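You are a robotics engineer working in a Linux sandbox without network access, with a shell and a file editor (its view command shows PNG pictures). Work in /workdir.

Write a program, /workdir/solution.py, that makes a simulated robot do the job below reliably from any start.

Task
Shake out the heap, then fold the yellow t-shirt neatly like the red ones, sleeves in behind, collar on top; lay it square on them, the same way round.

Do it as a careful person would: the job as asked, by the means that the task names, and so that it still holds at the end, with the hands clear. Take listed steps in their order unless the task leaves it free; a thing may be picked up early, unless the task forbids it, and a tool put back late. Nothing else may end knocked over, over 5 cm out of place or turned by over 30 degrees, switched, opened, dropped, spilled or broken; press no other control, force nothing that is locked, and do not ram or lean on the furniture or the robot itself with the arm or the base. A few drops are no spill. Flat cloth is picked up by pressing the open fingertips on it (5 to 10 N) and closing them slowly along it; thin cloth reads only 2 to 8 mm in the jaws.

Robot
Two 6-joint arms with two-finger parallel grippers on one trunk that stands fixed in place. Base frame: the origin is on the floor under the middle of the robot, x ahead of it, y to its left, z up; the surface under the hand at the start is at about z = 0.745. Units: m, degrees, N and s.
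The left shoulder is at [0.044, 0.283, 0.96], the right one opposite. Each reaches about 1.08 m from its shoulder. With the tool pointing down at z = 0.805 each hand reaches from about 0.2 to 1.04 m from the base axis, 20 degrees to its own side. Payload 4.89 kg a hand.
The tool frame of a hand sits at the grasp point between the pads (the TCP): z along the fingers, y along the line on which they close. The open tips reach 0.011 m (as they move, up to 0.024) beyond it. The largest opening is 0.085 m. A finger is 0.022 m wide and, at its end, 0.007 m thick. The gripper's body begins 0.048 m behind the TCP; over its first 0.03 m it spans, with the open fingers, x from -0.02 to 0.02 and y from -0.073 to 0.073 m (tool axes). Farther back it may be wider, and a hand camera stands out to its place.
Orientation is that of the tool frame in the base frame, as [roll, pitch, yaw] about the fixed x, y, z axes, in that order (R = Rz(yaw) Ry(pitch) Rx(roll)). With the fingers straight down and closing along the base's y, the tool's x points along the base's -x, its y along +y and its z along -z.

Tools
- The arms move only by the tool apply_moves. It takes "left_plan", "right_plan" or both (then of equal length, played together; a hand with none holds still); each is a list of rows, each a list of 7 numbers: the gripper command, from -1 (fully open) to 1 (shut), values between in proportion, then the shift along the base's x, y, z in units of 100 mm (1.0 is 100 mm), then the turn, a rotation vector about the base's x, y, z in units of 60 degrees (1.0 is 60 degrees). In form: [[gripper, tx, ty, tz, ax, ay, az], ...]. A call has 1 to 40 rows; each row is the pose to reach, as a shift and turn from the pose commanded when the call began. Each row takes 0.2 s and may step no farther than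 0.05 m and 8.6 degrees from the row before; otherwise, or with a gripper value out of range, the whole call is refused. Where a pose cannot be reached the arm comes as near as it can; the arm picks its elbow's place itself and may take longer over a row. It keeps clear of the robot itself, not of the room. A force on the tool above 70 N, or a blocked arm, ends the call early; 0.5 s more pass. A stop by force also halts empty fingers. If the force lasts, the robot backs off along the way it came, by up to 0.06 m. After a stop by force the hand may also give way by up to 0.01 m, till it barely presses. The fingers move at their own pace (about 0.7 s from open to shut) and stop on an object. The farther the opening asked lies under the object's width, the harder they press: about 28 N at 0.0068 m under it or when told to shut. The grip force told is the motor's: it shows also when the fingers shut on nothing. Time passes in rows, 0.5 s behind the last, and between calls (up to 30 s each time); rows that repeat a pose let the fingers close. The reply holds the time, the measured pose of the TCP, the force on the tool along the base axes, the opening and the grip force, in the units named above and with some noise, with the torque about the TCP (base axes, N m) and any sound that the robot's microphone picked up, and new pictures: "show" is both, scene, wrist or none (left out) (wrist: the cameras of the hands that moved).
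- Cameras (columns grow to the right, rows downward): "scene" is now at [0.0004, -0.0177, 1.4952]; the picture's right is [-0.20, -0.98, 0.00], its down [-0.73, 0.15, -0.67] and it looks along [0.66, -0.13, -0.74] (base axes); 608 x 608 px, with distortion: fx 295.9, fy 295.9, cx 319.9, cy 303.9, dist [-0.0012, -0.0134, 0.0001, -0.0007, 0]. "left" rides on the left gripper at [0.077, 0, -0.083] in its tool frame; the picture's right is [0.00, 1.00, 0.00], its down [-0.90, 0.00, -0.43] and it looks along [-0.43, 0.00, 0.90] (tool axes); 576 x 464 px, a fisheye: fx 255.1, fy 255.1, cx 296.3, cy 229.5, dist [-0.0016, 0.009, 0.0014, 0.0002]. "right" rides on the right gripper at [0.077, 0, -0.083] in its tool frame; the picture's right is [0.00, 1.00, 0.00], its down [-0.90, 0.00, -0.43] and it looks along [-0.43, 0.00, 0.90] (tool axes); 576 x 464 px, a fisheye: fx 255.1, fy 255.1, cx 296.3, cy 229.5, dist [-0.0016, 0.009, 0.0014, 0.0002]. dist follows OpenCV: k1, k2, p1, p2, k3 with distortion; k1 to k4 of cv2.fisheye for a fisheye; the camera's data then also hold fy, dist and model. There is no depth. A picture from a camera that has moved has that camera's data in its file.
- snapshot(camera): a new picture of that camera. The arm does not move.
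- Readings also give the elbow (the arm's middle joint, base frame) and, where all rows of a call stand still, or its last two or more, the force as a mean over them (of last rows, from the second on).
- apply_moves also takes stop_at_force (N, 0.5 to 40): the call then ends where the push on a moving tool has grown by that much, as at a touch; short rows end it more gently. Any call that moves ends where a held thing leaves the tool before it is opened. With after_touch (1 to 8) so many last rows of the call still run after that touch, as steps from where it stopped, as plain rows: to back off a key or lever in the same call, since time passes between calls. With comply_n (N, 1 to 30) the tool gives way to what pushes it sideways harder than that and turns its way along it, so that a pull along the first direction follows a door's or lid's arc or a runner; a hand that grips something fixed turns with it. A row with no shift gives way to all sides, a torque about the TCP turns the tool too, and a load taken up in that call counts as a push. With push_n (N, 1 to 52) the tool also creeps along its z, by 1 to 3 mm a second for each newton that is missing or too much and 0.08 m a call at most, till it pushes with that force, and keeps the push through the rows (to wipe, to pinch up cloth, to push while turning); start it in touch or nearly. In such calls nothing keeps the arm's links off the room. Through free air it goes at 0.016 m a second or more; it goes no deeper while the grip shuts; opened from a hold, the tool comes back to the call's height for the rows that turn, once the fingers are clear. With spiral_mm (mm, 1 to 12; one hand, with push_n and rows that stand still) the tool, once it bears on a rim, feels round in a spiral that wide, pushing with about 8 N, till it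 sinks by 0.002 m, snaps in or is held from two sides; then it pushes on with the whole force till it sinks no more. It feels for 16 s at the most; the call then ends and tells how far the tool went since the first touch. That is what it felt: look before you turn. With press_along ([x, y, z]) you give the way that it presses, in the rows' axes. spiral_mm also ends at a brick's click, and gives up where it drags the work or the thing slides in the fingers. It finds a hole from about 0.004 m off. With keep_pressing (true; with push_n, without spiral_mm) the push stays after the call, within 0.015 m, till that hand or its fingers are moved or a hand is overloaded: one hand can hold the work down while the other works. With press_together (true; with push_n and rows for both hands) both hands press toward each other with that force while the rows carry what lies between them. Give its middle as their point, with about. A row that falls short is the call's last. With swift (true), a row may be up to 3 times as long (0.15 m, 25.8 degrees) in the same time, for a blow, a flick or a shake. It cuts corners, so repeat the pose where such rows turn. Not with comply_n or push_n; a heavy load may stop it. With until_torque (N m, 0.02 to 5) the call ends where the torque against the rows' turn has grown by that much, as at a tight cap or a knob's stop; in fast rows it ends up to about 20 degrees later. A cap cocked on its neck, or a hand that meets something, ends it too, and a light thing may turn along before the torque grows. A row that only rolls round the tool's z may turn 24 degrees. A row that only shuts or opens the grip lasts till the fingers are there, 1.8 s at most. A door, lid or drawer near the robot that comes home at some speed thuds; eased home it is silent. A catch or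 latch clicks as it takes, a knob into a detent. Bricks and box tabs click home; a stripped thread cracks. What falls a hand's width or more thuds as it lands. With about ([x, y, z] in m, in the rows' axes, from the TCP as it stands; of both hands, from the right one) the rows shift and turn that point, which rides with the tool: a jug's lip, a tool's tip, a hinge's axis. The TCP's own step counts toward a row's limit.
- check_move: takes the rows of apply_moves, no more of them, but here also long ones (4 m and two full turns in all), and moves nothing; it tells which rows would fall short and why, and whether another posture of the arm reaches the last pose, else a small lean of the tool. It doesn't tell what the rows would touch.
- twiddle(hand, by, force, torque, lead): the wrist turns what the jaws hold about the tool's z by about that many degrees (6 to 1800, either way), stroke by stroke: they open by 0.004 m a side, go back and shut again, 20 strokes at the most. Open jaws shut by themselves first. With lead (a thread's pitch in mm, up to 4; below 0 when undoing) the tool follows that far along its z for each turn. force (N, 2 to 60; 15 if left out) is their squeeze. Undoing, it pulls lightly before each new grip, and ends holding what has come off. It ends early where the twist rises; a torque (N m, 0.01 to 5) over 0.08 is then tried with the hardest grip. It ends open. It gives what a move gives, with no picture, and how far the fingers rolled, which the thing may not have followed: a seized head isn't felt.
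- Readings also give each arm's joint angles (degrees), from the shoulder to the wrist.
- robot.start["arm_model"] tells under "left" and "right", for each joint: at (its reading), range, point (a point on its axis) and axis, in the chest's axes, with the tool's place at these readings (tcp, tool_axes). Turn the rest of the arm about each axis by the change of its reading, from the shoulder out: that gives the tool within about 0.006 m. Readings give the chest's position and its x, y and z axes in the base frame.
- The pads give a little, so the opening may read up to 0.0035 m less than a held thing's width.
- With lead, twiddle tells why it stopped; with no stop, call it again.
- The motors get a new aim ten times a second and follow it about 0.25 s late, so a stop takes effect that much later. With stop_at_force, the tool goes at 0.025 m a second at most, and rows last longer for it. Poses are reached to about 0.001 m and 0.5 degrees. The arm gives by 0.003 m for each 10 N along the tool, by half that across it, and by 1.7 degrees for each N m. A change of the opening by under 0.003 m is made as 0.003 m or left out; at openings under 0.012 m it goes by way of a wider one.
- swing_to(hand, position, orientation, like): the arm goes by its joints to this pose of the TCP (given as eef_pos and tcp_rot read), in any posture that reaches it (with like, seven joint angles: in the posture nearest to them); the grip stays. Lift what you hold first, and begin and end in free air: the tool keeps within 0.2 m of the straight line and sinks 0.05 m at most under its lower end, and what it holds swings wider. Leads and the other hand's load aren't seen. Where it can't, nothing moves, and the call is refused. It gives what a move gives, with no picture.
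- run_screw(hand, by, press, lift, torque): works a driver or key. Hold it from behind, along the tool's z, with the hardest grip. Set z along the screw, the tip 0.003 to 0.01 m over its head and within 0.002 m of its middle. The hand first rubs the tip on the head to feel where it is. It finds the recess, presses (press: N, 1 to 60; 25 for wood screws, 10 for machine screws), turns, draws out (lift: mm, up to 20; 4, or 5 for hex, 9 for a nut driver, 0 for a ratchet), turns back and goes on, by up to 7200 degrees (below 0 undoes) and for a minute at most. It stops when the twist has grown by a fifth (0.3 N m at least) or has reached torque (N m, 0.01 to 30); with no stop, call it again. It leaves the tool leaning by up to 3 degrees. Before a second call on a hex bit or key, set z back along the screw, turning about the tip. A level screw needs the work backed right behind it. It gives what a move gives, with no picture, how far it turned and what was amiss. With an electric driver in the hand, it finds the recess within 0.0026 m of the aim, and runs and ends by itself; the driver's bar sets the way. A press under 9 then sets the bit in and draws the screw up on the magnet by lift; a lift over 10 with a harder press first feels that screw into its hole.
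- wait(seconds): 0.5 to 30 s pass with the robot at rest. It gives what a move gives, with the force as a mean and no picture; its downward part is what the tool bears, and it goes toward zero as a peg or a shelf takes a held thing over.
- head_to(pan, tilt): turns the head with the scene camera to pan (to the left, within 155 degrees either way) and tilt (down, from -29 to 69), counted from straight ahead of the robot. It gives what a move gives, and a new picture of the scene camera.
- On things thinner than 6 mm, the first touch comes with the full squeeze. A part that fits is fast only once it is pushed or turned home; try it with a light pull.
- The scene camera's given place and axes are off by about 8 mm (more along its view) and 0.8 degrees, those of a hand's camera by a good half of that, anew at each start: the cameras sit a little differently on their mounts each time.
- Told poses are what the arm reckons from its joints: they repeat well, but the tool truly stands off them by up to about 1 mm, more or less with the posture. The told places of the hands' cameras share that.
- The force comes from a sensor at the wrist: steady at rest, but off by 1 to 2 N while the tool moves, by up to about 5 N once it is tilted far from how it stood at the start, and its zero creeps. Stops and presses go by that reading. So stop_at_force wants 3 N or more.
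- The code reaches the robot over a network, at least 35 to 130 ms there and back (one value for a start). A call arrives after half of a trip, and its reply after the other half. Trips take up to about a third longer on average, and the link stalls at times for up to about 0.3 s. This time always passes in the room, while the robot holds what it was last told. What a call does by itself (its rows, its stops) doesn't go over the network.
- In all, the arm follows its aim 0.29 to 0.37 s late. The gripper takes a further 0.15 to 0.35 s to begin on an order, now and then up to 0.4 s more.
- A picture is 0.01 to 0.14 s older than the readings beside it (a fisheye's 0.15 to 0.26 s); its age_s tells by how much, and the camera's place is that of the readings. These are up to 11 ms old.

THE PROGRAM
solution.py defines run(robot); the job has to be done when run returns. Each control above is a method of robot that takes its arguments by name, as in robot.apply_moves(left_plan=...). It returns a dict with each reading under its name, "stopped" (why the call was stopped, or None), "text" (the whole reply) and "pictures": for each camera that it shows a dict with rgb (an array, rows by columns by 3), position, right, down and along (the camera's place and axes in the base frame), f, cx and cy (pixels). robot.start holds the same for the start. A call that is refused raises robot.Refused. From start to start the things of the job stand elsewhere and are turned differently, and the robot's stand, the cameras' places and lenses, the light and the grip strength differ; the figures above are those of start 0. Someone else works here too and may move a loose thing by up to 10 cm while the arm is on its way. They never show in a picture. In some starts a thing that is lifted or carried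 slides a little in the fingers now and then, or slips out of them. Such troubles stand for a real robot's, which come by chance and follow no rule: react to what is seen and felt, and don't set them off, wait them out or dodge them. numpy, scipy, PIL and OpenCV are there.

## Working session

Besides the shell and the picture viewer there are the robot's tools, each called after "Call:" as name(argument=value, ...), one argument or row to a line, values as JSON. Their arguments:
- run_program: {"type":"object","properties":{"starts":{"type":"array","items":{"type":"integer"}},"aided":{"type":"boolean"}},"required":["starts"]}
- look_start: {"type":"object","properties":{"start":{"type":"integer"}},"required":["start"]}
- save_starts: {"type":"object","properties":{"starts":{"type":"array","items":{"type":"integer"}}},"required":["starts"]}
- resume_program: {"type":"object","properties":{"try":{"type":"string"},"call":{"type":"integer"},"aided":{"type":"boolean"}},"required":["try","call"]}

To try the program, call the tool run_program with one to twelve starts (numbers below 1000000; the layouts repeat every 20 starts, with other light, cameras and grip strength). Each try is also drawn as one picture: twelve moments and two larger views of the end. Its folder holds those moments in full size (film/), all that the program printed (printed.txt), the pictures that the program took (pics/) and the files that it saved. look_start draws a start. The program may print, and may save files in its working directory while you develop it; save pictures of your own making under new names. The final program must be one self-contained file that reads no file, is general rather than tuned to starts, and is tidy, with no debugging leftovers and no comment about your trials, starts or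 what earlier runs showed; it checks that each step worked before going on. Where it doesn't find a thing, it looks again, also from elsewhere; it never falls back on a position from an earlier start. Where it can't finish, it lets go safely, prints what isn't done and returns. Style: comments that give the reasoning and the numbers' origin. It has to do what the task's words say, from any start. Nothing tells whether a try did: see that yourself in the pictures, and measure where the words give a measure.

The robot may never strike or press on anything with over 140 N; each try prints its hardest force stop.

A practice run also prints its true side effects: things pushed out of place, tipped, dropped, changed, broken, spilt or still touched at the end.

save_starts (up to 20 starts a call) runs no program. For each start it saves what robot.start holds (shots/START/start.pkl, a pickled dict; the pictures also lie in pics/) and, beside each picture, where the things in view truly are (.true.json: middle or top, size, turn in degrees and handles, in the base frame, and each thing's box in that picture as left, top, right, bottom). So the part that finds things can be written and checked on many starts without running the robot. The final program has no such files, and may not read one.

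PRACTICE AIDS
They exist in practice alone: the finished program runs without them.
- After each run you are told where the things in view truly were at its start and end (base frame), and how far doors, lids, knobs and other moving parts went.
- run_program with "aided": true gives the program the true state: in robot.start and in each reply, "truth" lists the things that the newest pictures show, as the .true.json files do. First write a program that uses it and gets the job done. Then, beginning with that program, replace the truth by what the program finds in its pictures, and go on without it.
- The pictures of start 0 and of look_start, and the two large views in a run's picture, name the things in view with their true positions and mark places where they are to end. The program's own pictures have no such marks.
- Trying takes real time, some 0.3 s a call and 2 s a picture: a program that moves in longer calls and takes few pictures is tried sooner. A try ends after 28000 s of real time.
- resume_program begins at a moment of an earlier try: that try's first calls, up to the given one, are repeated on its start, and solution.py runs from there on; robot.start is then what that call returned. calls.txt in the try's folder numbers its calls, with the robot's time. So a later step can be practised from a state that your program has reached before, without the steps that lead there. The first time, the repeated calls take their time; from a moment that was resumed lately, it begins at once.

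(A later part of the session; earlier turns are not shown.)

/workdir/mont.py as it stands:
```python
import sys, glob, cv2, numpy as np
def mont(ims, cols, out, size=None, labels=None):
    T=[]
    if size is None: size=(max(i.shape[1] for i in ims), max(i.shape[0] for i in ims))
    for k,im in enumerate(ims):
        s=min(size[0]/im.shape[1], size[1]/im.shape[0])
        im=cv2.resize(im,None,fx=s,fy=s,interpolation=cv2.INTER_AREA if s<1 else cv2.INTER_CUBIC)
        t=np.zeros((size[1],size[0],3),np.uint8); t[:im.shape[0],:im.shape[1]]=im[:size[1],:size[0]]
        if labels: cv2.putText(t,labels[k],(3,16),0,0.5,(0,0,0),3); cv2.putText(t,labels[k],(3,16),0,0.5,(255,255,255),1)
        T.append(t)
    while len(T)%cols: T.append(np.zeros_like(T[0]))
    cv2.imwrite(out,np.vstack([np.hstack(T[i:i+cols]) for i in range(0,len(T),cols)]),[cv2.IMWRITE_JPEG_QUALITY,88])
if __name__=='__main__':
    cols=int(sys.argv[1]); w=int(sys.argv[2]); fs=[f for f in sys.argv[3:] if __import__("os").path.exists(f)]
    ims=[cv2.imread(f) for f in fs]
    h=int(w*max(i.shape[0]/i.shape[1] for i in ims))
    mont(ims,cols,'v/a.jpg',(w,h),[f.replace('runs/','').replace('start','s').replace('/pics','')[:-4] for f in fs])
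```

```bash
cd /workdir && sed -n 255,425p src/f_job.py
```

```text
            a, b = b, a
        line, opening = unit(b - a), self.opening(0.035)
        inset = opening / 2 - 0.003                # the outer finger stands on the cloth's very edge
        corners = {h: Grasp(corner - inset * out + 0.012 * inward, line, opening, [(out, inset), (-inward, 0.012)])
                   for h, corner, out in (("left", a, -line), ("right", b, line))}
        # The hem goes as far back as the arms and the green heap behind it allow.
        green = table.uv(view.xy[opened(view.green, 3)])
        room = green[abs(green[:, 1] - table.uv(self.site(0))[1]) < WIDTH / 2 + 0.02, 0].min(initial=1.0)
        for hem_u in np.arange(np.clip(room - 0.03, 0.44, 0.49), 0.39, -0.015):
            grasps = hands.choose([corners], lambda grasps: self.lay_steps(grasps, inward, hem_u))[0]
            if hands.weigh(self.lay_steps(grasps, inward, hem_u)[-1:])[1] < 0.8:
                break
        note("  lay", room, hem_u)  #dbg
        hands.pinch(grasps)
        self.place = self.site(hem_u + 0.012 - LENGTH / 2)
        steps = self.lay_steps(grasps, inward, hem_u)
        hands.go(steps[:3])
        hands.shake(HANDS, -0.1 * table.u)
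        hands.go(steps[3:])
        hands.lay_down({"left": at(-0.03 * table.v, -0.002), "right": at(0.03 * table.v, -0.002)}, 0.025)

    def check_flat(self, view):
        hem = find_hem(view)
        if not hem or hem[2] @ self.table.u > -0.9:
            raise Setback("the shirt has not come down flat")
        self.sheet = fit_sheet(view, Frame((hem[0] + hem[1]) / 2, hem[2]), 0.24)
        note("flat", self.sheet.o, self.sheet.up, self.sheet.size, view.area(view.shirt))  #dbg
        if (abs(self.sheet.size[0] - WIDTH) > 0.03 or not self.at_full_length(self.sheet)
                or view.area(view.shirt) < 0.92 * self.sheet.size.prod()):
            raise Setback("the shirt has not come down flat")
        self.sheet = toward_neck(view, self.sheet)

    def at_full_length(self, sheet):
        """What hangs over the table's front edge does not show from above."""
        return min(LENGTH, self.table.uv(sheet.o)[0]) - 0.03 < sheet.size[1] < LENGTH + 0.03

    # ---- folding

    def fold_left_side(self):
        """Where the right side lies too far for the left arm, this fold first draws the shirt leftward."""
        room = self.table.uv(self.sheet.at(-FOLD_AT_HEM, LENGTH / 2))[1] - 0.012
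        for pull in np.linspace(0, max(room, 0), 5):
            drawn = Frame(self.sheet.at(-pull, 0), self.sheet.up)
            spots = [Grasp(drawn.at(x - 0.015, y), drawn.left, 0.035) for x, y in ((WIDTH / 2, 0.02), (SLEEVE_ROOT, SLEEVE_AT))]
            if self.hands.choose(either_hand(spots), lambda grasps: self.side_steps(drawn, 1, grasps))[1] < 1:
                break
        note("  pull", pull)  #dbg
        origin, hem = self.sheet.o, (self.sheet.at(0, 0.04), self.sheet.left)
        before = meet(find_side(self.look_at_shirt(), self.sheet, 1, 0.24), hem)
        view = self.fold_side(-1, pull)
        # The fold shifts and turns the shirt a little, as the collar and the side still open show.
        after = meet(find_side(view, self.sheet, 1, 0.24), hem)
        note("refit", (after - before) @ self.sheet.left + pull)  #dbg
        self.sheet = toward_neck(view, Frame(origin + after - before, self.sheet.up))

    def fold_right_side(self):
        self.fold_side(1)

    def side_grasps(self, view, k, farthest=np.inf):
        """Grasps for what still lies beyond the fold line, at the hem and at the sleeve."""
        grasps, out, opening = [], k * self.sheet.left, self.opening(0.035)
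        inset = opening / 2 - 0.003
        x, y = (self.sheet.xy(view.outline(view.shirt)) * [k, 1]).T
        hem_at = np.median(y[(x > 0.07) & (y < 0.03)].tolist() or [0]) + 0.02
        for height, line in ((hem_at, FOLD_AT_HEM), (SLEEVE_AT, FOLD_AT_SLEEVE)):
            far = x[abs(y - height) < 0.008].max(initial=0)
            note("  side", k, height, far)  #dbg
            # A sleeve that hangs over the table's edge is taken where it still lies on the top.
            short = max(0, far - farthest, 0.008 - self.table.uv(self.sheet.at(k * far, height))[1])
            if far > line + 0.032:
                grasps.append(Grasp(self.sheet.at(k * (far - short - inset), height), out, opening, [] if short else [(out, inset)]))
        return grasps

    def fold_side(self, k, pull=0.0):
        """Folds a side in at the hem and at the sleeve, with both hands at once if they can.

        One after the other leaves a ridge between the two places. So a sleeve whose end lies too
        far for the left hand is taken at its root, after the right hand has turned a long end in.
        """
        hands, out = self.hands, k * self.sheet.left

        def then(grasps):
            return self.side_steps(self.sheet, k, grasps, pull * (len(grasps) == 2), line)

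        for _ in range(5):
            view = self.look_at_shirt()
            spots, strain, line = self.side_grasps(view, k), np.inf, FOLD_AT_SLEEVE
            if not spots:
                return view
            if len(spots) == 2:
                grasps, strain = hands.choose(either_hand(spots), then)
                nearer = self.side_grasps(view, k, SLEEVE_ROOT)
                if strain > 1 and dist(nearer[1].p, spots[1].p) > 0.03:
                    spots, strain, line = spots[1:], np.inf, SLEEVE_ROOT - 0.012
                elif strain > 1:
                    grasps, strain = hands.choose(either_hand(nearer), then)
            if strain > TOO_STRAINED:
                grasps = hands.choose([{h: spots[0]} for h in HANDS], then)[0]
                hands.go([{h: self.parked(h) for h in HANDS if h not in grasps}])
            hands.pinch(grasps)
            hands.go(then(grasps), step=0.03)
            if len(grasps) == 2:
                self.sheet.o, self.place, pull = self.sheet.o + pull * out, self.place + pull * out, 0.0
            # Only the hem is stroked flat; on the thick sleeve the fingers would drag the collar along.
            hands.lay_down({h: at(-0.04 * out, -0.002) if self.sheet.xy(g.p)[1] < LENGTH / 2 else at(-0.01 * out, 0.003)
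                            for h, g in grasps.items()}, 0.02)
        raise Spoilt("a side does not stay folded")

    def side_steps(self, sheet, k, grasps, pull=0.0, at_sleeve=FOLD_AT_SLEEVE):
        """Outward by `pull`, then half a circle about the fold line, flattened by a fifth so that
        the cloth stays slack. The hem's corner ends 0.006 m farther up, so that it cannot peep out."""
        steps = [{} for _ in range(7)]
        for h, g in grasps.items():
            x, y = sheet.xy(g.p)
            line, up = (at_sleeve + k * SLIDE, 0) if y > LENGTH / 2 else (FOLD_AT_HEM + k * SLIDE, 0.006)
            radius = max(k * x - g.opening / 2 * abs(g.across @ sheet.left) - line, 0.012)
            for step, t in zip(steps, np.arange(7) / 6):
                out = line + radius * np.cos(np.pi * t) + 0.006 * t if t else k * x
                height = max(0.008, 0.002 + 0.012 * t + 0.8 * radius * np.sin(np.pi * t))
                step[h] = Goal(at(sheet.at(k * (pull + out), y + t * up), TOP + height), g.across)
        return steps if pull else steps[1:]

    def look_at_strip(self):
        view = self.look_at_shirt()
        strip = fit_sheet(view, self.sheet, LENGTH - 0.07)
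        x, y = strip.xy(view.outline(view.shirt)).T
        widths = np.array([np.ptp(x[abs(y - height) < 0.01]) for height in np.linspace(0.025, strip.size[1] - 0.06, 8)])
        note("strip", strip.o, strip.up, strip.size, widths, abs(x).max())  #dbg
        if LENIENT: widths = self.pile.size[0]  #dbg
        if abs(widths - self.pile.size[0]).max() > 0.028 or not self.at_full_length(strip):
            raise Spoilt("the sides are not folded in straight")
        self.sheet = strip
        return view

    def fold_in_half(self):
        hands = self.hands
        view = self.look_at_strip()
        room = min(self.table.uv(self.sheet.at(x, SHOULDER_AT))[0] for x in (-0.09, 0.09))
        if room < 0.01:                            # the outer fingers need the table under them
            self.tug(0.03 - room)
            view = self.look_at_strip()
        strip, opening = self.sheet, self.opening(0.04)
        shoulders = corner_grasps(strip, view.outline(view.shirt), 1, opening, opening / 2, TOP + 0.001)
        grasps = hands.choose(either_hand(shoulders), lambda grasps: self.half_steps(grasps, 0.07)[3:])[0]
        hands.pinch(grasps)
        pull = min((0, 0.035, 0.07), key=lambda pull: sum(hands.weigh(self.half_steps(grasps, pull))[1:]) + 4 * pull)
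        note("  pull", pull)  #dbg
        steps = self.half_steps(grasps, pull)
        self.place = strip.at(0, pull + LENGTH / 4)
        hands.go(steps[:6], step=0.035, show="wrist")
        shift = self.hem_offset(strip, pull, np.mean([strip.xy(g.p)[0] for g in grasps.values()]))
        for step, h in itertools.product(steps[6:], HANDS):
            step[h].p[:2] += shift
        hands.go(steps[6:], step=0.03)
        hands.lay_down({h: at(-0.04 * strip.up, 0) for h in HANDS}, 0.022)

    def hem_offset(self, strip, y, x):
        """How far the middle of the hem lies from where it is expected, as both hands now see it."""
        beyond, aside = [], []
        for k, h in zip((-1, 1), HANDS):
            cam = self.hands.picture(h)
            hems = [find_edge(cam, strip.at(k * off, y), -strip.up, 0.06) for off in (0.015, 0.045, 0.075)]
            beyond += [far for far, bare in hems if bare]
            far, bare = find_edge(cam, strip.at(k * strip.size[0] / 2, y + 0.06), k * strip.left, 0.04)
            aside.append(k * far if bare else 0)
            dbg_aim(cam, strip.at(k * 0.07, y + 0.05), TOP, name="hem"); note("  hem", [(f and round(f, 3), bool(b)) for f, b in hems], far, bare, x)  #dbg
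        return (np.mean(aside) - x) * strip.left - np.median(beyond or [0]) * strip.up

    def tug(self, far):
        """Draws the folded strip back by the middle of its hem."""
        back = -self.sheet.up
```

```bash
cd /workdir && cat src/d_move.py src/e_pinch.py; cat m1.py show.sh
```

```text
# ---------------------------------------------------------------------------------------- moving

SHUT, OPEN = 0.0, 0.085
EMPTY = 0.001              # shut jaws read under this; the thinnest pinch of cloth reads 0.002


class Arms:
    """Moves the fingertips through goals, and watches that they get there and keep the cloth."""

    def __init__(self, robot):
        self.robot, self.reply, self.table = robot, robot.start, None
        self.aim = {h: self.measured(h) for h in HANDS}
        self.width = {h: self.reply[h + "_gripper_width"] for h in HANDS}
        self.holding = set()
        self.cast = {name: colour_cast(cam) for name, cam in self.reply["pictures"].items()}

    def picture(self, name, reply=None):
        return dict((reply or self.reply)["pictures"][name], cast=self.cast[name])

    def measured(self, hand):
        return np.array(self.reply[hand + "_eef_pos"]), Rot.from_euler("xyz", self.reply[hand + "_tcp_rot"], degrees=True)

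    def now(self, hand):
        """The pose last commanded, as a Goal."""
        tcp, turn = self.aim[hand]
        z = turn.apply(Z)
        lean = unit(z[:2]) * np.degrees(np.arccos(np.clip(-z[2], -1, 1)))
        upright = Rot.from_rotvec([-lean[1], lean[0], 0], degrees=True) * turn
        return Goal(tcp + TIP * z, upright.apply([0, 1, 0])[:2], None, lean)

    def moved(self, hand, shift, width=None):
        now = self.now(hand)
        return Goal(now.p + shift, now.across, width, now.lean, give=20)

    def lift_force(self, hand):
        return self.reply[hand + "_wrist_force"][2]

    def has_cloth(self, hand):
        return self.reply[hand + "_gripper_width"] > EMPTY

    def send(self, rows, **options):
        """Plays rows {hand: [(TCP, orientation, opening)]}, at most 40 to a call."""
        for first in range(0, len(next(iter(rows.values()))), 40):
            part = {h: rows[h][first:first + 40] for h in rows}
            plans = {h + "_plan": [[float(np.clip(1 - 2 * width / OPEN, -1, 1)), *((tcp - self.aim[h][0]) * 10).tolist(),
                                    *((turn * self.aim[h][1].inv()).as_rotvec(degrees=True) / 60).tolist()]
                                   for tcp, turn, width in part[h]] for h in part}
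            try:
                self.reply = self.robot.apply_moves(**plans, **options)
            except self.robot.Refused as refusal:
                raise Setback(f"a move was refused: {refusal}")
            stopped, short = self.reply["stopped"], False
            for h in part:
                tcp, turn, self.width[h] = part[h][-1]
                reached = self.measured(h)
                off = dist(tcp, reached[0]) > 0.015 or (reached[1] * turn.inv()).magnitude() > 0.1
                self.aim[h] = reached if stopped or off else (tcp, turn)
                short |= off
            dbg_move(self, part, short)  #dbg
            lost = {h for h in self.holding if not self.has_cloth(h)}
            if lost:
                self.holding -= lost
                raise Setback("the cloth slipped out of the fingers")
            if stopped and "as much as was asked" in stopped:       # the touch that was felt for
                return
            if stopped or short:
                raise Setback(stopped or "an arm fell short of its pose")

    def run(self, keys, step=0.045, **options):
        """Goes in straight lines through keys [{hand: Goal}], leaning just as they say."""
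        hands = list(keys[0])
        rows, width, before = {h: [] for h in hands}, dict(self.width), {h: self.now(h) for h in hands}
        for key in keys:
            yaw = {h: angle(before[h].across, key[h].across) for h in hands}
            # A row may step 0.05 m and 8.6 degrees.
            n = int(np.ceil(max(max(1, dist(key[h].p, before[h].p) / step,
                                    (abs(np.degrees(yaw[h])) + dist(key[h].lean, before[h].lean)) / 8) for h in hands)))
            for h in hands:
                a, b = before[h], key[h]
                width[h] = width[h] if b.width is None else b.width
                for t in np.arange(1, n + 1) / n:
                    turn = tool(turned(a.across, t * yaw[h]), a.lean + t * (b.lean - a.lean))
                    rows[h].append((a.p + t * (b.p - a.p) - TIP * turn.apply(Z), turn, width[h]))
            before = key
        self.send(rows, **options)

    def yaw_between(self, hand, a, b):
        """The turn from goal a to goal b, taken the way round that the last joint's range allows."""
        rolls = [posture(hand, g.p, tool(g.across, g.lean), self.table)[2][0] for g in (a, b)]
        yaw = angle(a.across, b.across)
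        return yaw + 2 * np.pi * np.round((np.radians(rolls[1] - rolls[0]) - yaw) / (2 * np.pi))

    def standing(self, hands):
        return [posture(h, self.now(h).p, self.aim[h][1], self.table)[1] for h in hands]

    def weigh(self, steps):
        """For steps [{hand: Goal}] on their own: the keys, the worst strain and the mean cost."""
        keys, strains, costs = [], [], []
        standing = self.standing(self.holding - set(steps[0]))     # an empty hand can make way
        for goals in steps:
            leans, strain, cost = best_leans(goals, self.table, standing, keys[-1] if keys else {})
            keys.append({h: Goal(g.p, g.across, g.width, leans[h]) for h, g in goals.items()})
            strains.append(strain)
            costs.append(strain + cost)
        return keys, max(strains), np.mean(costs)

    def go(self, steps, **options):
        """Goes through the steps, choosing the leans anew every 0.12 m or 50 degrees on the way."""
        hands = list(steps[0])
        standing = self.standing(set(HANDS) - set(hands))
        keys = [{h: self.now(h) for h in hands}]
        worst = 0  #dbg
        for goals in steps:
            before = keys[-1]
            yaw = {h: self.yaw_between(h, before[h], goals[h]) for h in hands}
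            n = 1 + int(max(max(dist(goals[h].p, before[h].p) / 0.12, abs(yaw[h]) / 0.9) for h in hands))
            last = best_leans(goals, self.table, standing, {})[0] if n > 1 else None
            between = [{h: Goal(a.p + t * (goals[h].p - a.p), turned(a.across, t * yaw[h]), goals[h].width,
                                a.lean + t * (last[h] - a.lean)) for h, a in before.items()} for t in np.arange(1, n) / n]
            for part in between + [goals]:
                leans = best_leans(part, self.table, standing, keys[-1])[0]
                worst = max(worst, dbg_strain(self, part, leans, standing))  #dbg
                keys.append({h: Goal(g.p, g.across, g.width, leans[h]) for h, g in part.items()})
        if worst > 0.6: note("   strain", float(worst), len(keys), dbg_terms(self, keys[1:]))  #dbg
        self.run(keys[1:], **options)

    def shift(self, shifts, width=None, **options):
        self.run([{h: self.moved(h, d, width) for h, d in shifts.items()}], **options)

    def rising(self, hands, z):
        """The step, if one is needed, that takes the hands straight up to z."""
        lacking = {h: max(0, z - self.now(h).p[2]) for h in hands}
        return [{h: self.moved(h, lacking[h] * Z) for h in hands}] if max(lacking.values()) > 0.02 else []

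    def release(self, hands, opening=0.03):
        """Near the table, leaning fingers rise as they open, or the lower one would dig in."""
        self.holding -= set(hands)
        self.shift({h: self.now(h).dip(opening) * (self.now(h).p[2] < PILE_TOP) * Z for h in hands}, opening)

    def shake(self, hands, stroke):
        """Two swift strokes to and fro; each turning pose is repeated so that it isn't cut."""
        self.send({h: [(self.aim[h][0] + k * at(stroke, 0), self.aim[h][1], SHUT) for k in (1, 1, 0, 0, 1, 1, 0, 0, 0)]
                   for h in hands}, swift=True)


# -------------------------------------------------------------------------------------- pinching

HOVER = 0.075              # from this height a hand's camera shows the cloth between the fingers
PRESS = 6.0                # within the 5 to 10 N that the task names for taking up flat cloth


class Grasp:
    """A pinch: the fingertips, `opening` apart along `across`, pressed on a surface at height z.

    The hand's own close view corrects its place, so that the cloth's `edges`, each given as (way
    out, distance), lie that far from it. A `tip` (way out, distance, depth) is an end of the cloth.
    """

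    def __init__(self, p, across, opening, edges=(), tip=None, z=TOP, lean=(0, 0)):
        self.p, self.across, self.opening = np.array(p, float), unit(across), opening
        self.edges, self.tip, self.z, self.lean = edges, tip, z, np.asarray(lean, float)

    def turned(self, a):
        return Grasp(self.p, turned(self.across, a), self.opening, self.edges, self.tip, self.z, self.lean)

    def goal(self, height):
        return Goal(at(self.p, self.z + height), self.across, self.opening, self.lean, level=True, give=35)

    def touching(self, height):
        """The goal at which the lowest corner of the leaning fingers is that high over the surface."""
        return Goal(at(self.p, self.z + self.goal(0).dip(self.opening) + height), self.across, None, self.lean)

    def aim(self, cam):
        was = self.p.copy(); dbg_aim(cam, was, self.z)  #dbg
        if self.tip:
            out, inset, depth = self.tip
            view = View(cam, self.p + inset * out, 0.05, 0.001, self.z + 0.004, out)
            end = view.xy[largest(closed(opened(view.yellow, 2), 3))]
            if not len(end) or view.frame.xy(end)[:, 1].max() > 0.045:
                raise Setback("the cloth is not where it was")
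            self.p = end_of(end, out, depth) - inset * out
        for n, (out, inset) in enumerate(self.edges):
            # Each edge is sought 0.015 m farther off those that are still to be found.
            beyond = find_edge(cam, self.p + inset * out - 0.015 * sum(later for later, _ in self.edges[n + 1:]), out, 0.04, self.z)[0]
            if beyond is None:
                raise Setback("the cloth is not where it was")
            self.p = self.p + beyond * out
        dbg_aim(cam, was, self.z, [self.p], again=True); note("  aim", self.p - was)  #dbg


class Hands(Arms):
    """Takes up cloth with one hand or both."""

    def choose(self, options, then=lambda grasps: [], skews=(0, 45, -45)):
        """Of options [{hand: Grasp}], each either way round, the grasps with which the pinch and
        the steps then(grasps) come easiest, and their worst strain.

        A hand leans only about its closing line. So where the left one is strained, it tries
        closing at 45 degrees to the line wished, which lets it lean, and reach, another way.
        """
        rated = []
        for skew in np.radians(skews):
            for option in options:
                for turns in itertools.product((0, np.pi), repeat=len(option)):
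                    grasps = {h: g.turned(a + skew * (h == "left")) for (h, g), a in zip(option.items(), turns)}
                    keys, strain, cost = self.weigh([{h: g.goal(z) for h, g in grasps.items()} for z in (HOVER, 0)] + then(grasps))
                    turning = sum(abs(self.yaw_between(h, self.now(h), keys[0][h])) for h in grasps)
                    rated.append((strain + cost + 0.03 * turning + abs(skew), grasps, strain))
                    rated[-1][1][next(iter(grasps))].keys = keys, skew  #dbg
            _, grasps, strain = min(rated, key=lambda rating: rating[0])
            if strain < 1 and not skew:
                break
        dbg_choice(self, min(rated, key=lambda rating: rating[0]))  #dbg
        return grasps, strain

    def pinch(self, grasps, press=PRESS, shove=None):
        """Presses the open fingertips on the cloth, slides them by `shove` if given, and shuts them."""
        (key,), strain, _ = self.weigh([{h: g.goal(0) for h, g in grasps.items()}])
        if strain > TOO_STRAINED:
            raise Setback("the cloth lies out of reach")
        above = {h: Goal(g.p + HOVER * Z, g.across, g.width, g.lean, give=20) for h, g in key.items()}
        self.go(self.rising(grasps, TOP + HOVER) + [above], show="wrist")
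        free = {h: self.lift_force(h) for h in grasps}
        for h, g in grasps.items():
            g.lean = key[h].lean
            g.aim(self.picture(h))
        self.run([{h: g.touching(0.03) for h, g in grasps.items()}])
        self.run([{h: g.touching(z) for h, g in grasps.items()} for z in (0.008, 0)], stop_at_force=press + 2)
        for _ in range(6):
            lacking = {h: press - (self.lift_force(h) - free[h]) for h in grasps}
            if max(map(abs, lacking.values())) < 2.5:
                break
            # The arm gives by 0.003 m for each 10 N, and the cloth a little more.
            self.shift({h: -Z * np.clip(0.0004 * force, -0.005, 0.003) for h, force in lacking.items()})
        if shove is not None:
            self.shift({h: shove for h in grasps}, step=0.008)
        self.shift({h: 0 * Z for h in grasps}, SHUT)
        self.holding |= {h for h in grasps if self.has_cloth(h)}
        if not self.holding >= set(grasps):
            raise Setback("a pinch caught no cloth")

    def lay_down(self, sweeps, opening):
        """Lets go, strokes the cloth that the pinches had gathered out flat again, and slopes away,
        since a finger that rose at once could lift the edge with it."""
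        with contextlib.suppress(Setback):         # the cloth is down, and the next look judges it
            self.release(sweeps, opening)
            self.go([{h: self.moved(h, sweep + t * (0.025 * unit(sweep) + 0.015 * Z)) for h, sweep in sweeps.items()} for t in (0, 1)])

    def tauten(self, most):
        """Parts the hands till the cloth between them pulls, eases it by 0.014 m, and gives their gap."""
        line = self.now("right").p - self.now("left").p
        out = unit(line) * (most - np.linalg.norm(line)) / 2
        self.shift({"left": -out, "right": out}, stop_at_force=3.5)
        if self.reply["stopped"]:
            self.shift({"left": 0.007 * unit(line), "right": -0.007 * unit(line)})
        return dist(self.now("right").p, self.now("left").p)


def abreast(middle, line, gap, z, across):
    """Goals for both hands, `gap` apart on a line that runs from the left to the right one."""
    return {h: Goal(at(middle + k * line * gap / 2, z), across[h]) for h, k in zip(HANDS, (-1, 1))}


def either_hand(grasps):
    return [dict(zip(HANDS, grasps)), dict(zip(HANDS, grasps[::-1]))]


def corner_grasps(axes, outline, end, opening, inset, z):
    """Grasps at both corners of the collar end (1) or the other end (-1) of a folded shirt."""
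    grasps, out = [], end * axes.up
    for k in (1, -1):
        x, y = (axes.xy(outline) * [k, end]).T
        corner_x = np.median(x[(x > 0.05) & (y > y.max() - 0.09) & (y < y.max() - 0.05)]) - 0.018
        corner_y = y[abs(x - corner_x) < 0.006].max() - inset
        grasps.append(Grasp(axes.at(k * corner_x, end * corner_y), out, opening, [(k * axes.left, 0.018), (out, inset)], z=z))
    return grasps


import sys,glob,cv2
from mont import mont
run=sys.argv[1]; names=sys.argv[2].split(','); ims=[];L=[]
for s in sys.argv[4:]:
    fs=sorted(glob.glob(f'runs/{run}_start{s}/d*.png'),key=lambda f:int(f.split('/d')[1].split('_')[0]))
    for n in names:
        n,k=n.split(':') if ':' in n else (n,0)
        c=[f for f in fs if f.endswith('_'+n+'.png')]
        f=c[int(k)] if len(c)>max(int(k),-int(k)-1) else fs[0]
        im=cv2.imread(f); m=im.shape[0]; c=int(m*(1-float(sys.argv[3]))/2); ims.append(im[c:m-c,c:m-c]); L.append(f.split('start')[1][:-4])
w=min(400,1900//len(names)); mont(ims,len(names),'v/a.jpg',(w,w),L)
# usage: show.sh RUN "regex" starts...
r=$1; p=$2; shift; shift
for s in "$@"; do echo "== $s"; grep -E "$p" runs/${r}_start$s/log.txt | cut -c1-${W:-150}; done
```

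```bash
cd /workdir && ls runs/032_start76/d*.png | xargs -n1 basename | tr '\n' ' '; echo; python3 m1.py 032 fold_left_side:0,fold_right_side:0,fold_right_side:1,fold_in_half:0,carry:0 0.8 76 89 109 && echo ok
```

```text
d01_pile.png d02_pile.png d03_shake_out.png d04_aim.png d05_left.png d06_aim.png d07_left.png d08_shake_out.png d09_lay_flat.png d10_aim.png d11_aim.png d12_lay_flat.png d13_fold_left_side.png d14_fold_left_side.png d15_aim.png d16_aim.png d17_fold_left_side.png d18_fold_right_side.png d19_aim.png d20_aim.png d21_fold_right_side.png d22_fold_in_half.png d23_aim.png d24_aim.png d25_hem.png d26_hem.png d27_carry.png d28_shake_out.png d29_aim.png d30_left.png d31_aim.png d32_left.png d33_aim.png d34_shake_out.png d35_aim.png d36_left.png d37_left.png d38_aim.png d39_left.png d40_aim.png 
ok
```

View /workdir/v/a.jpg

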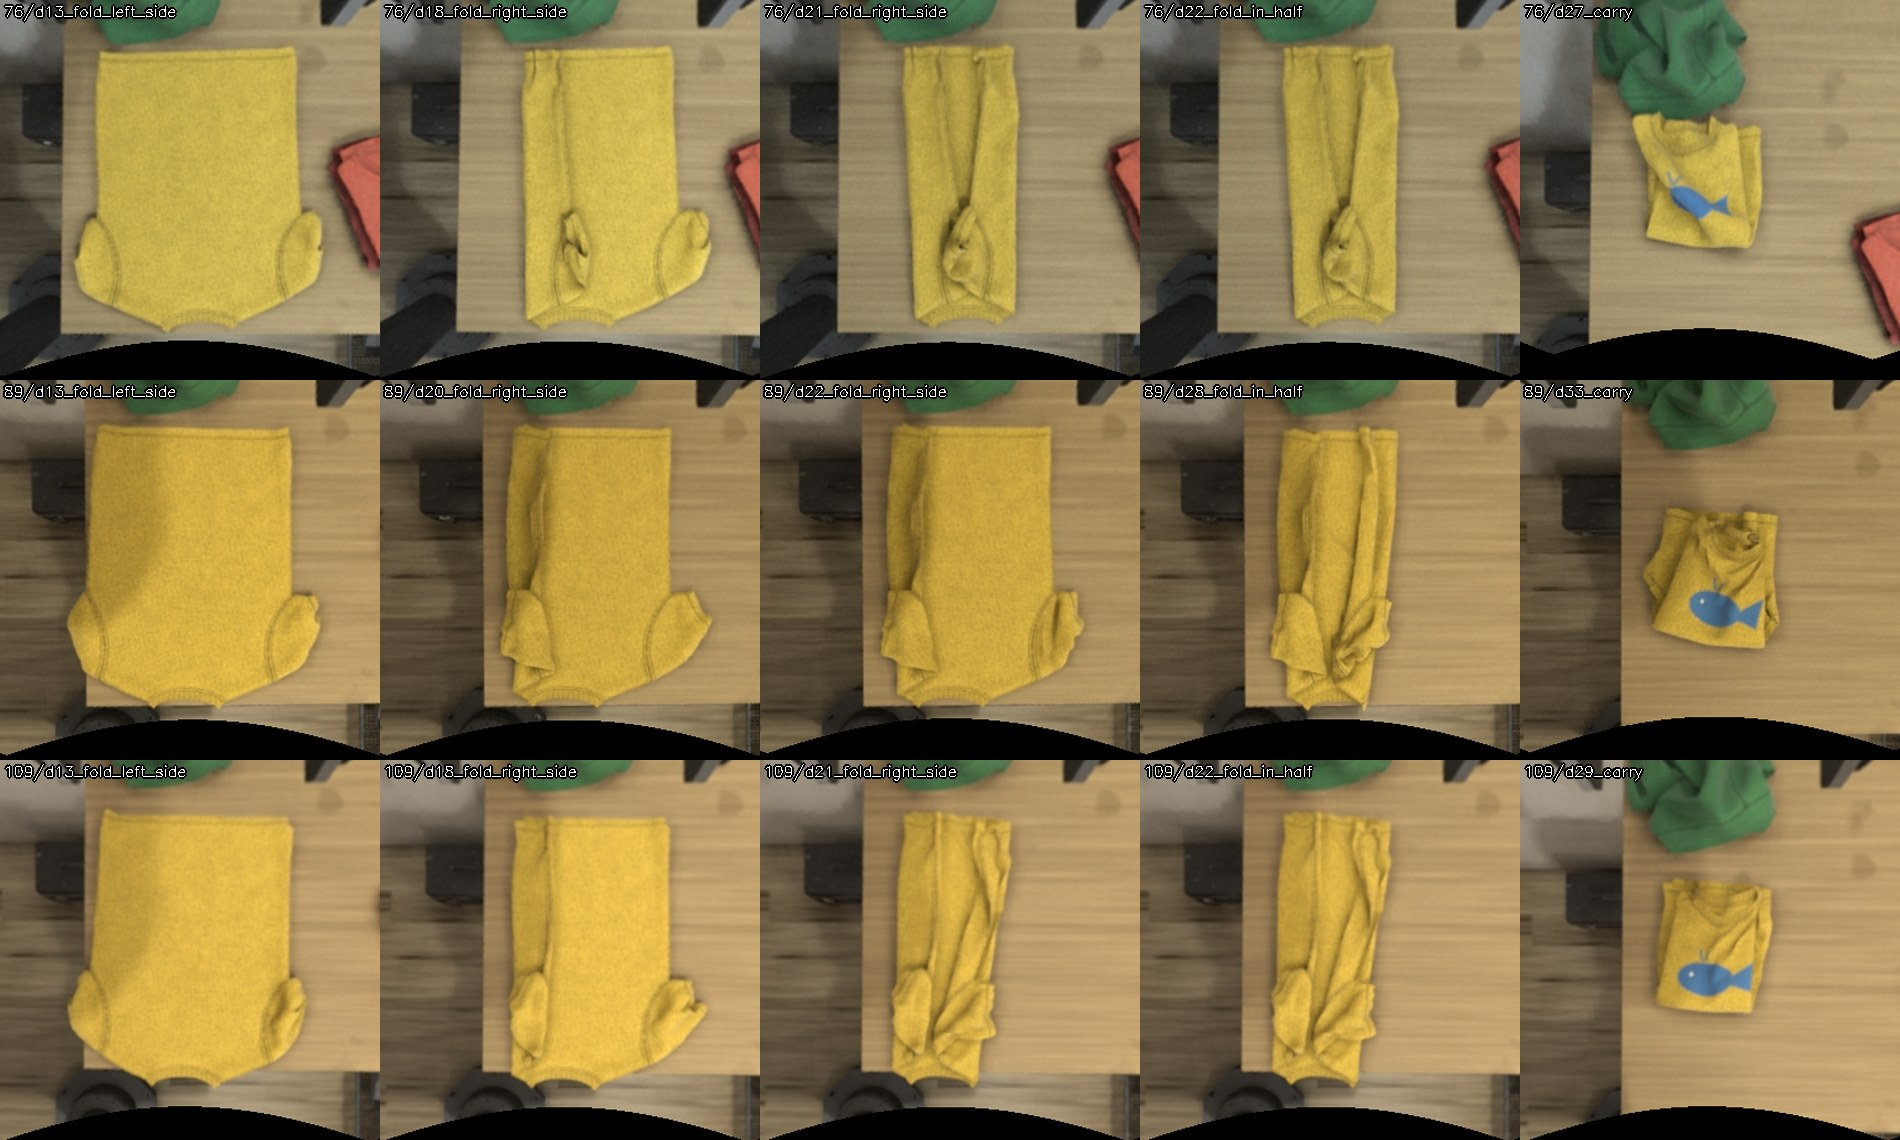

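```bash
cd /workdir && awk '/STEP fold_in_half/,/STEP shake_out/' runs/032_start76/log.txt | cut -c1-220 | head -50; python3 m1.py 032 aim:8,aim:9,hem:0,hem:1 1.0 76 && echo ok
```

```text
STEP fold_in_half 168.2
TRUTH fold_in_half open 0.49 top 0.806 [[0.851, 0.133, 0.763], [0.887, 0.079, 0.763], [0.633, -0.14, 0.785], [0.615, -0.126, 0.766]] [0.553, -0.233, 0.747] box [[0.492, -0.176, 0.751], [0.618, -0.288, 0.751], [0.944, 0.0
strip [0.883, 0.114] [-0.691, -0.723] [0.191, 0.495] [0.194, 0.202, 0.202, 0.194, 0.19, 0.184, 0.184, 0.18] 0.103
  choice 0.22 0.041 ['left', 'right'] {} skew 0.0
   mv57 t=173.4 r=893 16 ('l', [0.5015, -0.1723, 0.8432], [11, -10], [-0.5, 0.1, 0.0], 0.0399) ('r', [0.6146, -0.2741, 0.8433], [-4, 3], [0.3, 0.4, 0.0], 0.0399)   RED [0.968, -0.348]
  aim [0.013, 0.002]
  aim [0.001, 0.0]
   mv58 t=175.2 r=894 1 ('l', [0.5138, -0.1696, 0.801], [11, -10], [-0.9, -0.4, 0.0], 0.0403) ('r', [0.6161, -0.2737, 0.7993], [-4, 3], [0.1, -0.1, -0.2], 0.0399)   RED [0.968, -0.348]
   mv59 t=177.3 r=903 2 ('l', [0.5135, -0.1697, 0.7734], [11, -10], [-1.1, 0.1, 2.1], 0.0403) ('r', [0.6163, -0.2737, 0.7724], [-4, 3], [0.5, -0.6, 2.4], 0.0403) stopped in row 2 (right hand): the force on the tool chang
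   mv60 t=178.2 r=909 1 ('l', [0.5134, -0.1697, 0.773], [11, -10], [-1.2, 0.0, 3.9], 0.0403) ('r', [0.6164, -0.2737, 0.772], [-4, 3], [0.0, -0.5, 4.3], 0.0403)   RED [0.968, -0.348]
   mv61 t=183.8 r=967 1 ('l', [0.5136, -0.1699, 0.7744], [11, -10], [0.5, -0.1, 7.0], 0.0026) ('r', [0.6167, -0.2733, 0.7733], [-4, 3], [1.2, 0.1, 6.8], 0.0036)   RED [0.968, -0.348]
  pull 0
   mv62 t=188.2 r=1045 14 ('l', [0.7468, 0.0696, 0.8745], [30, 17], [-0.7, 2.3, 0.2], 0.0023) ('r', [0.8563, -0.0256, 0.8787], [0, 16], [1.0, 0.2, 0.3], 0.0033)   RED [0.968, -0.348]
  hem [(np.float64(-0.006), True), (np.float64(-0.005), True), (np.float64(-0.006), True)] 0.003 True 0.004
  hem [(np.float64(-0.013), True), (np.float64(-0.013), True), (np.float64(-0.01), True)] 0.0 True 0.004
   mv63 t=190.8 r=1087 5 ('l', [0.7754, 0.1081, 0.7831], [30, 17], [0.7, 2.6, 1.2], 0.0023) ('r', [0.8858, 0.0097, 0.7864], [0, 25], [1.6, 0.4, 3.1], 0.0033)   RED [0.968, -0.348]
   mv64 t=192.2 r=1103 1 ('l', [0.7756, 0.1082, 0.7929], [30, 17], [0.5, 2.3, -0.2], 0.0215) ('r', [0.8866, 0.0099, 0.7933], [0, 25], [1.4, 0.7, 0.6], 0.0224)   RED [0.968, -0.348]
   mv65 t=194.6 r=1126 4 ('l', [0.8167, 0.1549, 0.8058], [43, 18], [-0.2, 2.2, -0.9], 0.0215) ('r', [0.9241, 0.0557, 0.8066], [17, 30], [0.7, 0.2, 1.4], 0.0224)   RED [0.968, -0.348]
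STEP carry 194.6
   mv66 t=199.9 r=1160 23 ('l', [0.3913, 0.0935, 1.0922], [6, 6], [0.0, 0.3, 0.3], 0.0851) ('r', [0.7473, 0.0024, 1.1429], [10, 6], [0.3, 0.6, 0.6], 0.0848)  
TRUTH carry open 0.25 top 0.805 [[0.854, 0.136, 0.763], [0.882, 0.084, 0.754], [0.779, -0.013, 0.755], [0.798, 0.075, 0.75]] [0.848, 0.142, 0.767] box [[0.77, -0.091, 0.781], [0.942, 0.042, 0.748], [0.783, 0.197, 0.779],
packet [0.792, 0.052] -24.598 [0.232, 0.223] out 0.012 fill 0.88 print [0.0, -0.035]
SETBACK carry Spoilt('the shirt is not folded neatly')
   mv67 t=201.7 r=1162 1 ('l', [0.3917, 0.0934, 1.0925], [6, 6], [-0.3, 0.2, 0.5], 0.0396) ('r', [0.7473, 0.0024, 1.1427], [10, 6], [0.6, 0.3, 0.8], 0.0396)  
   mv68 t=202.5 r=1163 1 ('l', [0.3917, 0.0934, 1.0925], [6, 6], [-0.5, 0.4, 0.3], 0.0396) ('r', [0.7473, 0.0024, 1.1427], [10, 6], [0.5, 0.4, 0.6], 0.0396)  
STEP shake_out 202.5
ok
```

View /workdir/v/a.jpg

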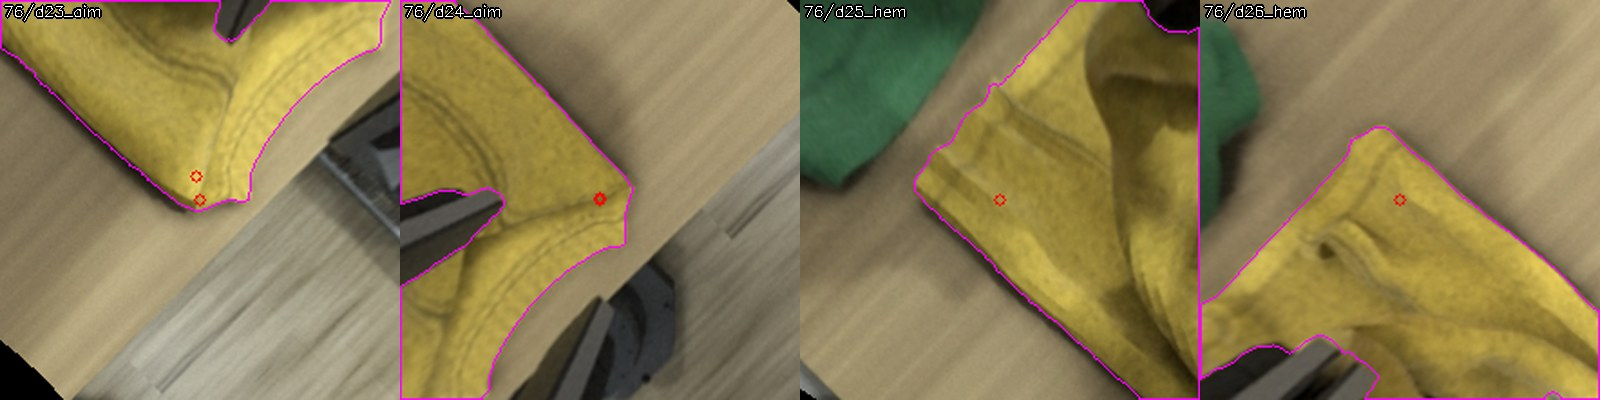

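```bash
cd /workdir && ls runs/032_start76/ runs/032_start76/film runs/032_start76/pics | tr '\n' ' ' | cut -c1-2500; python3 - <<'E'
import cv2
a=cv2.imread('runs/032_start76/d27_carry.png'); b=cv2.imread('runs/032_start76/d22_fold_in_half.png')
print(a.shape)
import numpy as np
m=a.shape[0]
cv2.imwrite('v/a.jpg',np.hstack([cv2.resize(a[m//4:3*m//4,m//4:3*m//4],(800,800),interpolation=cv2.INTER_CUBIC),cv2.resize(b[m//8:7*m//8,m//8:7*m//8],(800,800),interpolation=cv2.INTER_CUBIC)]))
E
```

```text
runs/032_start76/: calls.txt d01_pile.png d02_pile.png d03_shake_out.png d04_aim.png d05_left.png d06_aim.png d07_left.png d08_shake_out.png d09_lay_flat.png d10_aim.png d11_aim.png d12_lay_flat.png d13_fold_left_side.png d14_fold_left_side.png d15_aim.png d16_aim.png d17_fold_left_side.png d18_fold_right_side.png d19_aim.png d20_aim.png d21_fold_right_side.png d22_fold_in_half.png d23_aim.png d24_aim.png d25_hem.png d26_hem.png d27_carry.png d28_shake_out.png d29_aim.png d30_left.png d31_aim.png d32_left.png d33_aim.png d34_shake_out.png d35_aim.png d36_left.png d37_left.png d38_aim.png d39_left.png d40_aim.png film film.png log.txt pics printed.txt solution.py state_00000.0_survey.pkl state_00017.4_shake_out.pkl state_00074.6_lay_flat.pkl state_00107.2_fold_left_side.pkl state_00144.7_fold_right_side.pkl state_00168.2_fold_in_half.pkl state_00194.6_carry.pkl state_00202.5_shake_out.pkl  runs/032_start76/film: 00_0s.png 01_20s.png 02_47s.png 03_66s.png 04_87s.png 05_121s.png 06_153s.png 07_195s.png 08_230s.png 09_273s.png 10_341s.png 11_383s.png  runs/032_start76/pics: 000_left.json 000_left.png 000_right.json 000_right.png 000_scene.json 000_scene.png 001_left.json 001_left.png 001_right.json 001_right.png 002_left.json 002_left.png 002_right.json 002_right.png 004_left.json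 004_left.png 004_right.json 004_right.png 006_left.json 006_left.png 006_right.json 006_right.png 007_left.json 007_left.png 007_right.json 007_right.png 009_right.json 009_right.png 021_left.json 021_left.png 022_left.json 022_left.png 035_left.json 035_left.png 037_left.json 037_left.png 037_right.json 037_right.png 039_left.json 039_left.png 039_right.json 039_right.png 054_left.json 054_left.png 054_right.json 054_right.png 056_left.json 056_left.png 056_right.json 056_right.png 066_left.json 066_left.png 066_right.json 066_right.png 068_left.json 068_left.png 068_right.json 068_right.png 077_left.json 077_left.png 077_right.json 077_right.png 078_left.json 078_left.png 078_right.json 078_right.png 085_left.json 085_left.png 085_right.json 085_right.png 090_left.json 090_left.png 090_right.json 090_right.png 093_left.json 093_left.png 093_right.json 093_right.png 094_right.json 094_right.png 107_left.json 107_left.png 108_left.json 108_left.png 121_left.json 121_left.png 122_left.json 122_left.png 134_left.json 134_left.png 134_right.json 134_right.png 136_right.json 136_right.png 146_left.json 146_left.png 150_left.json 150_left.png 151_left.json 151_left.png 163_left.json 163_l
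(421, 421, 3)
```

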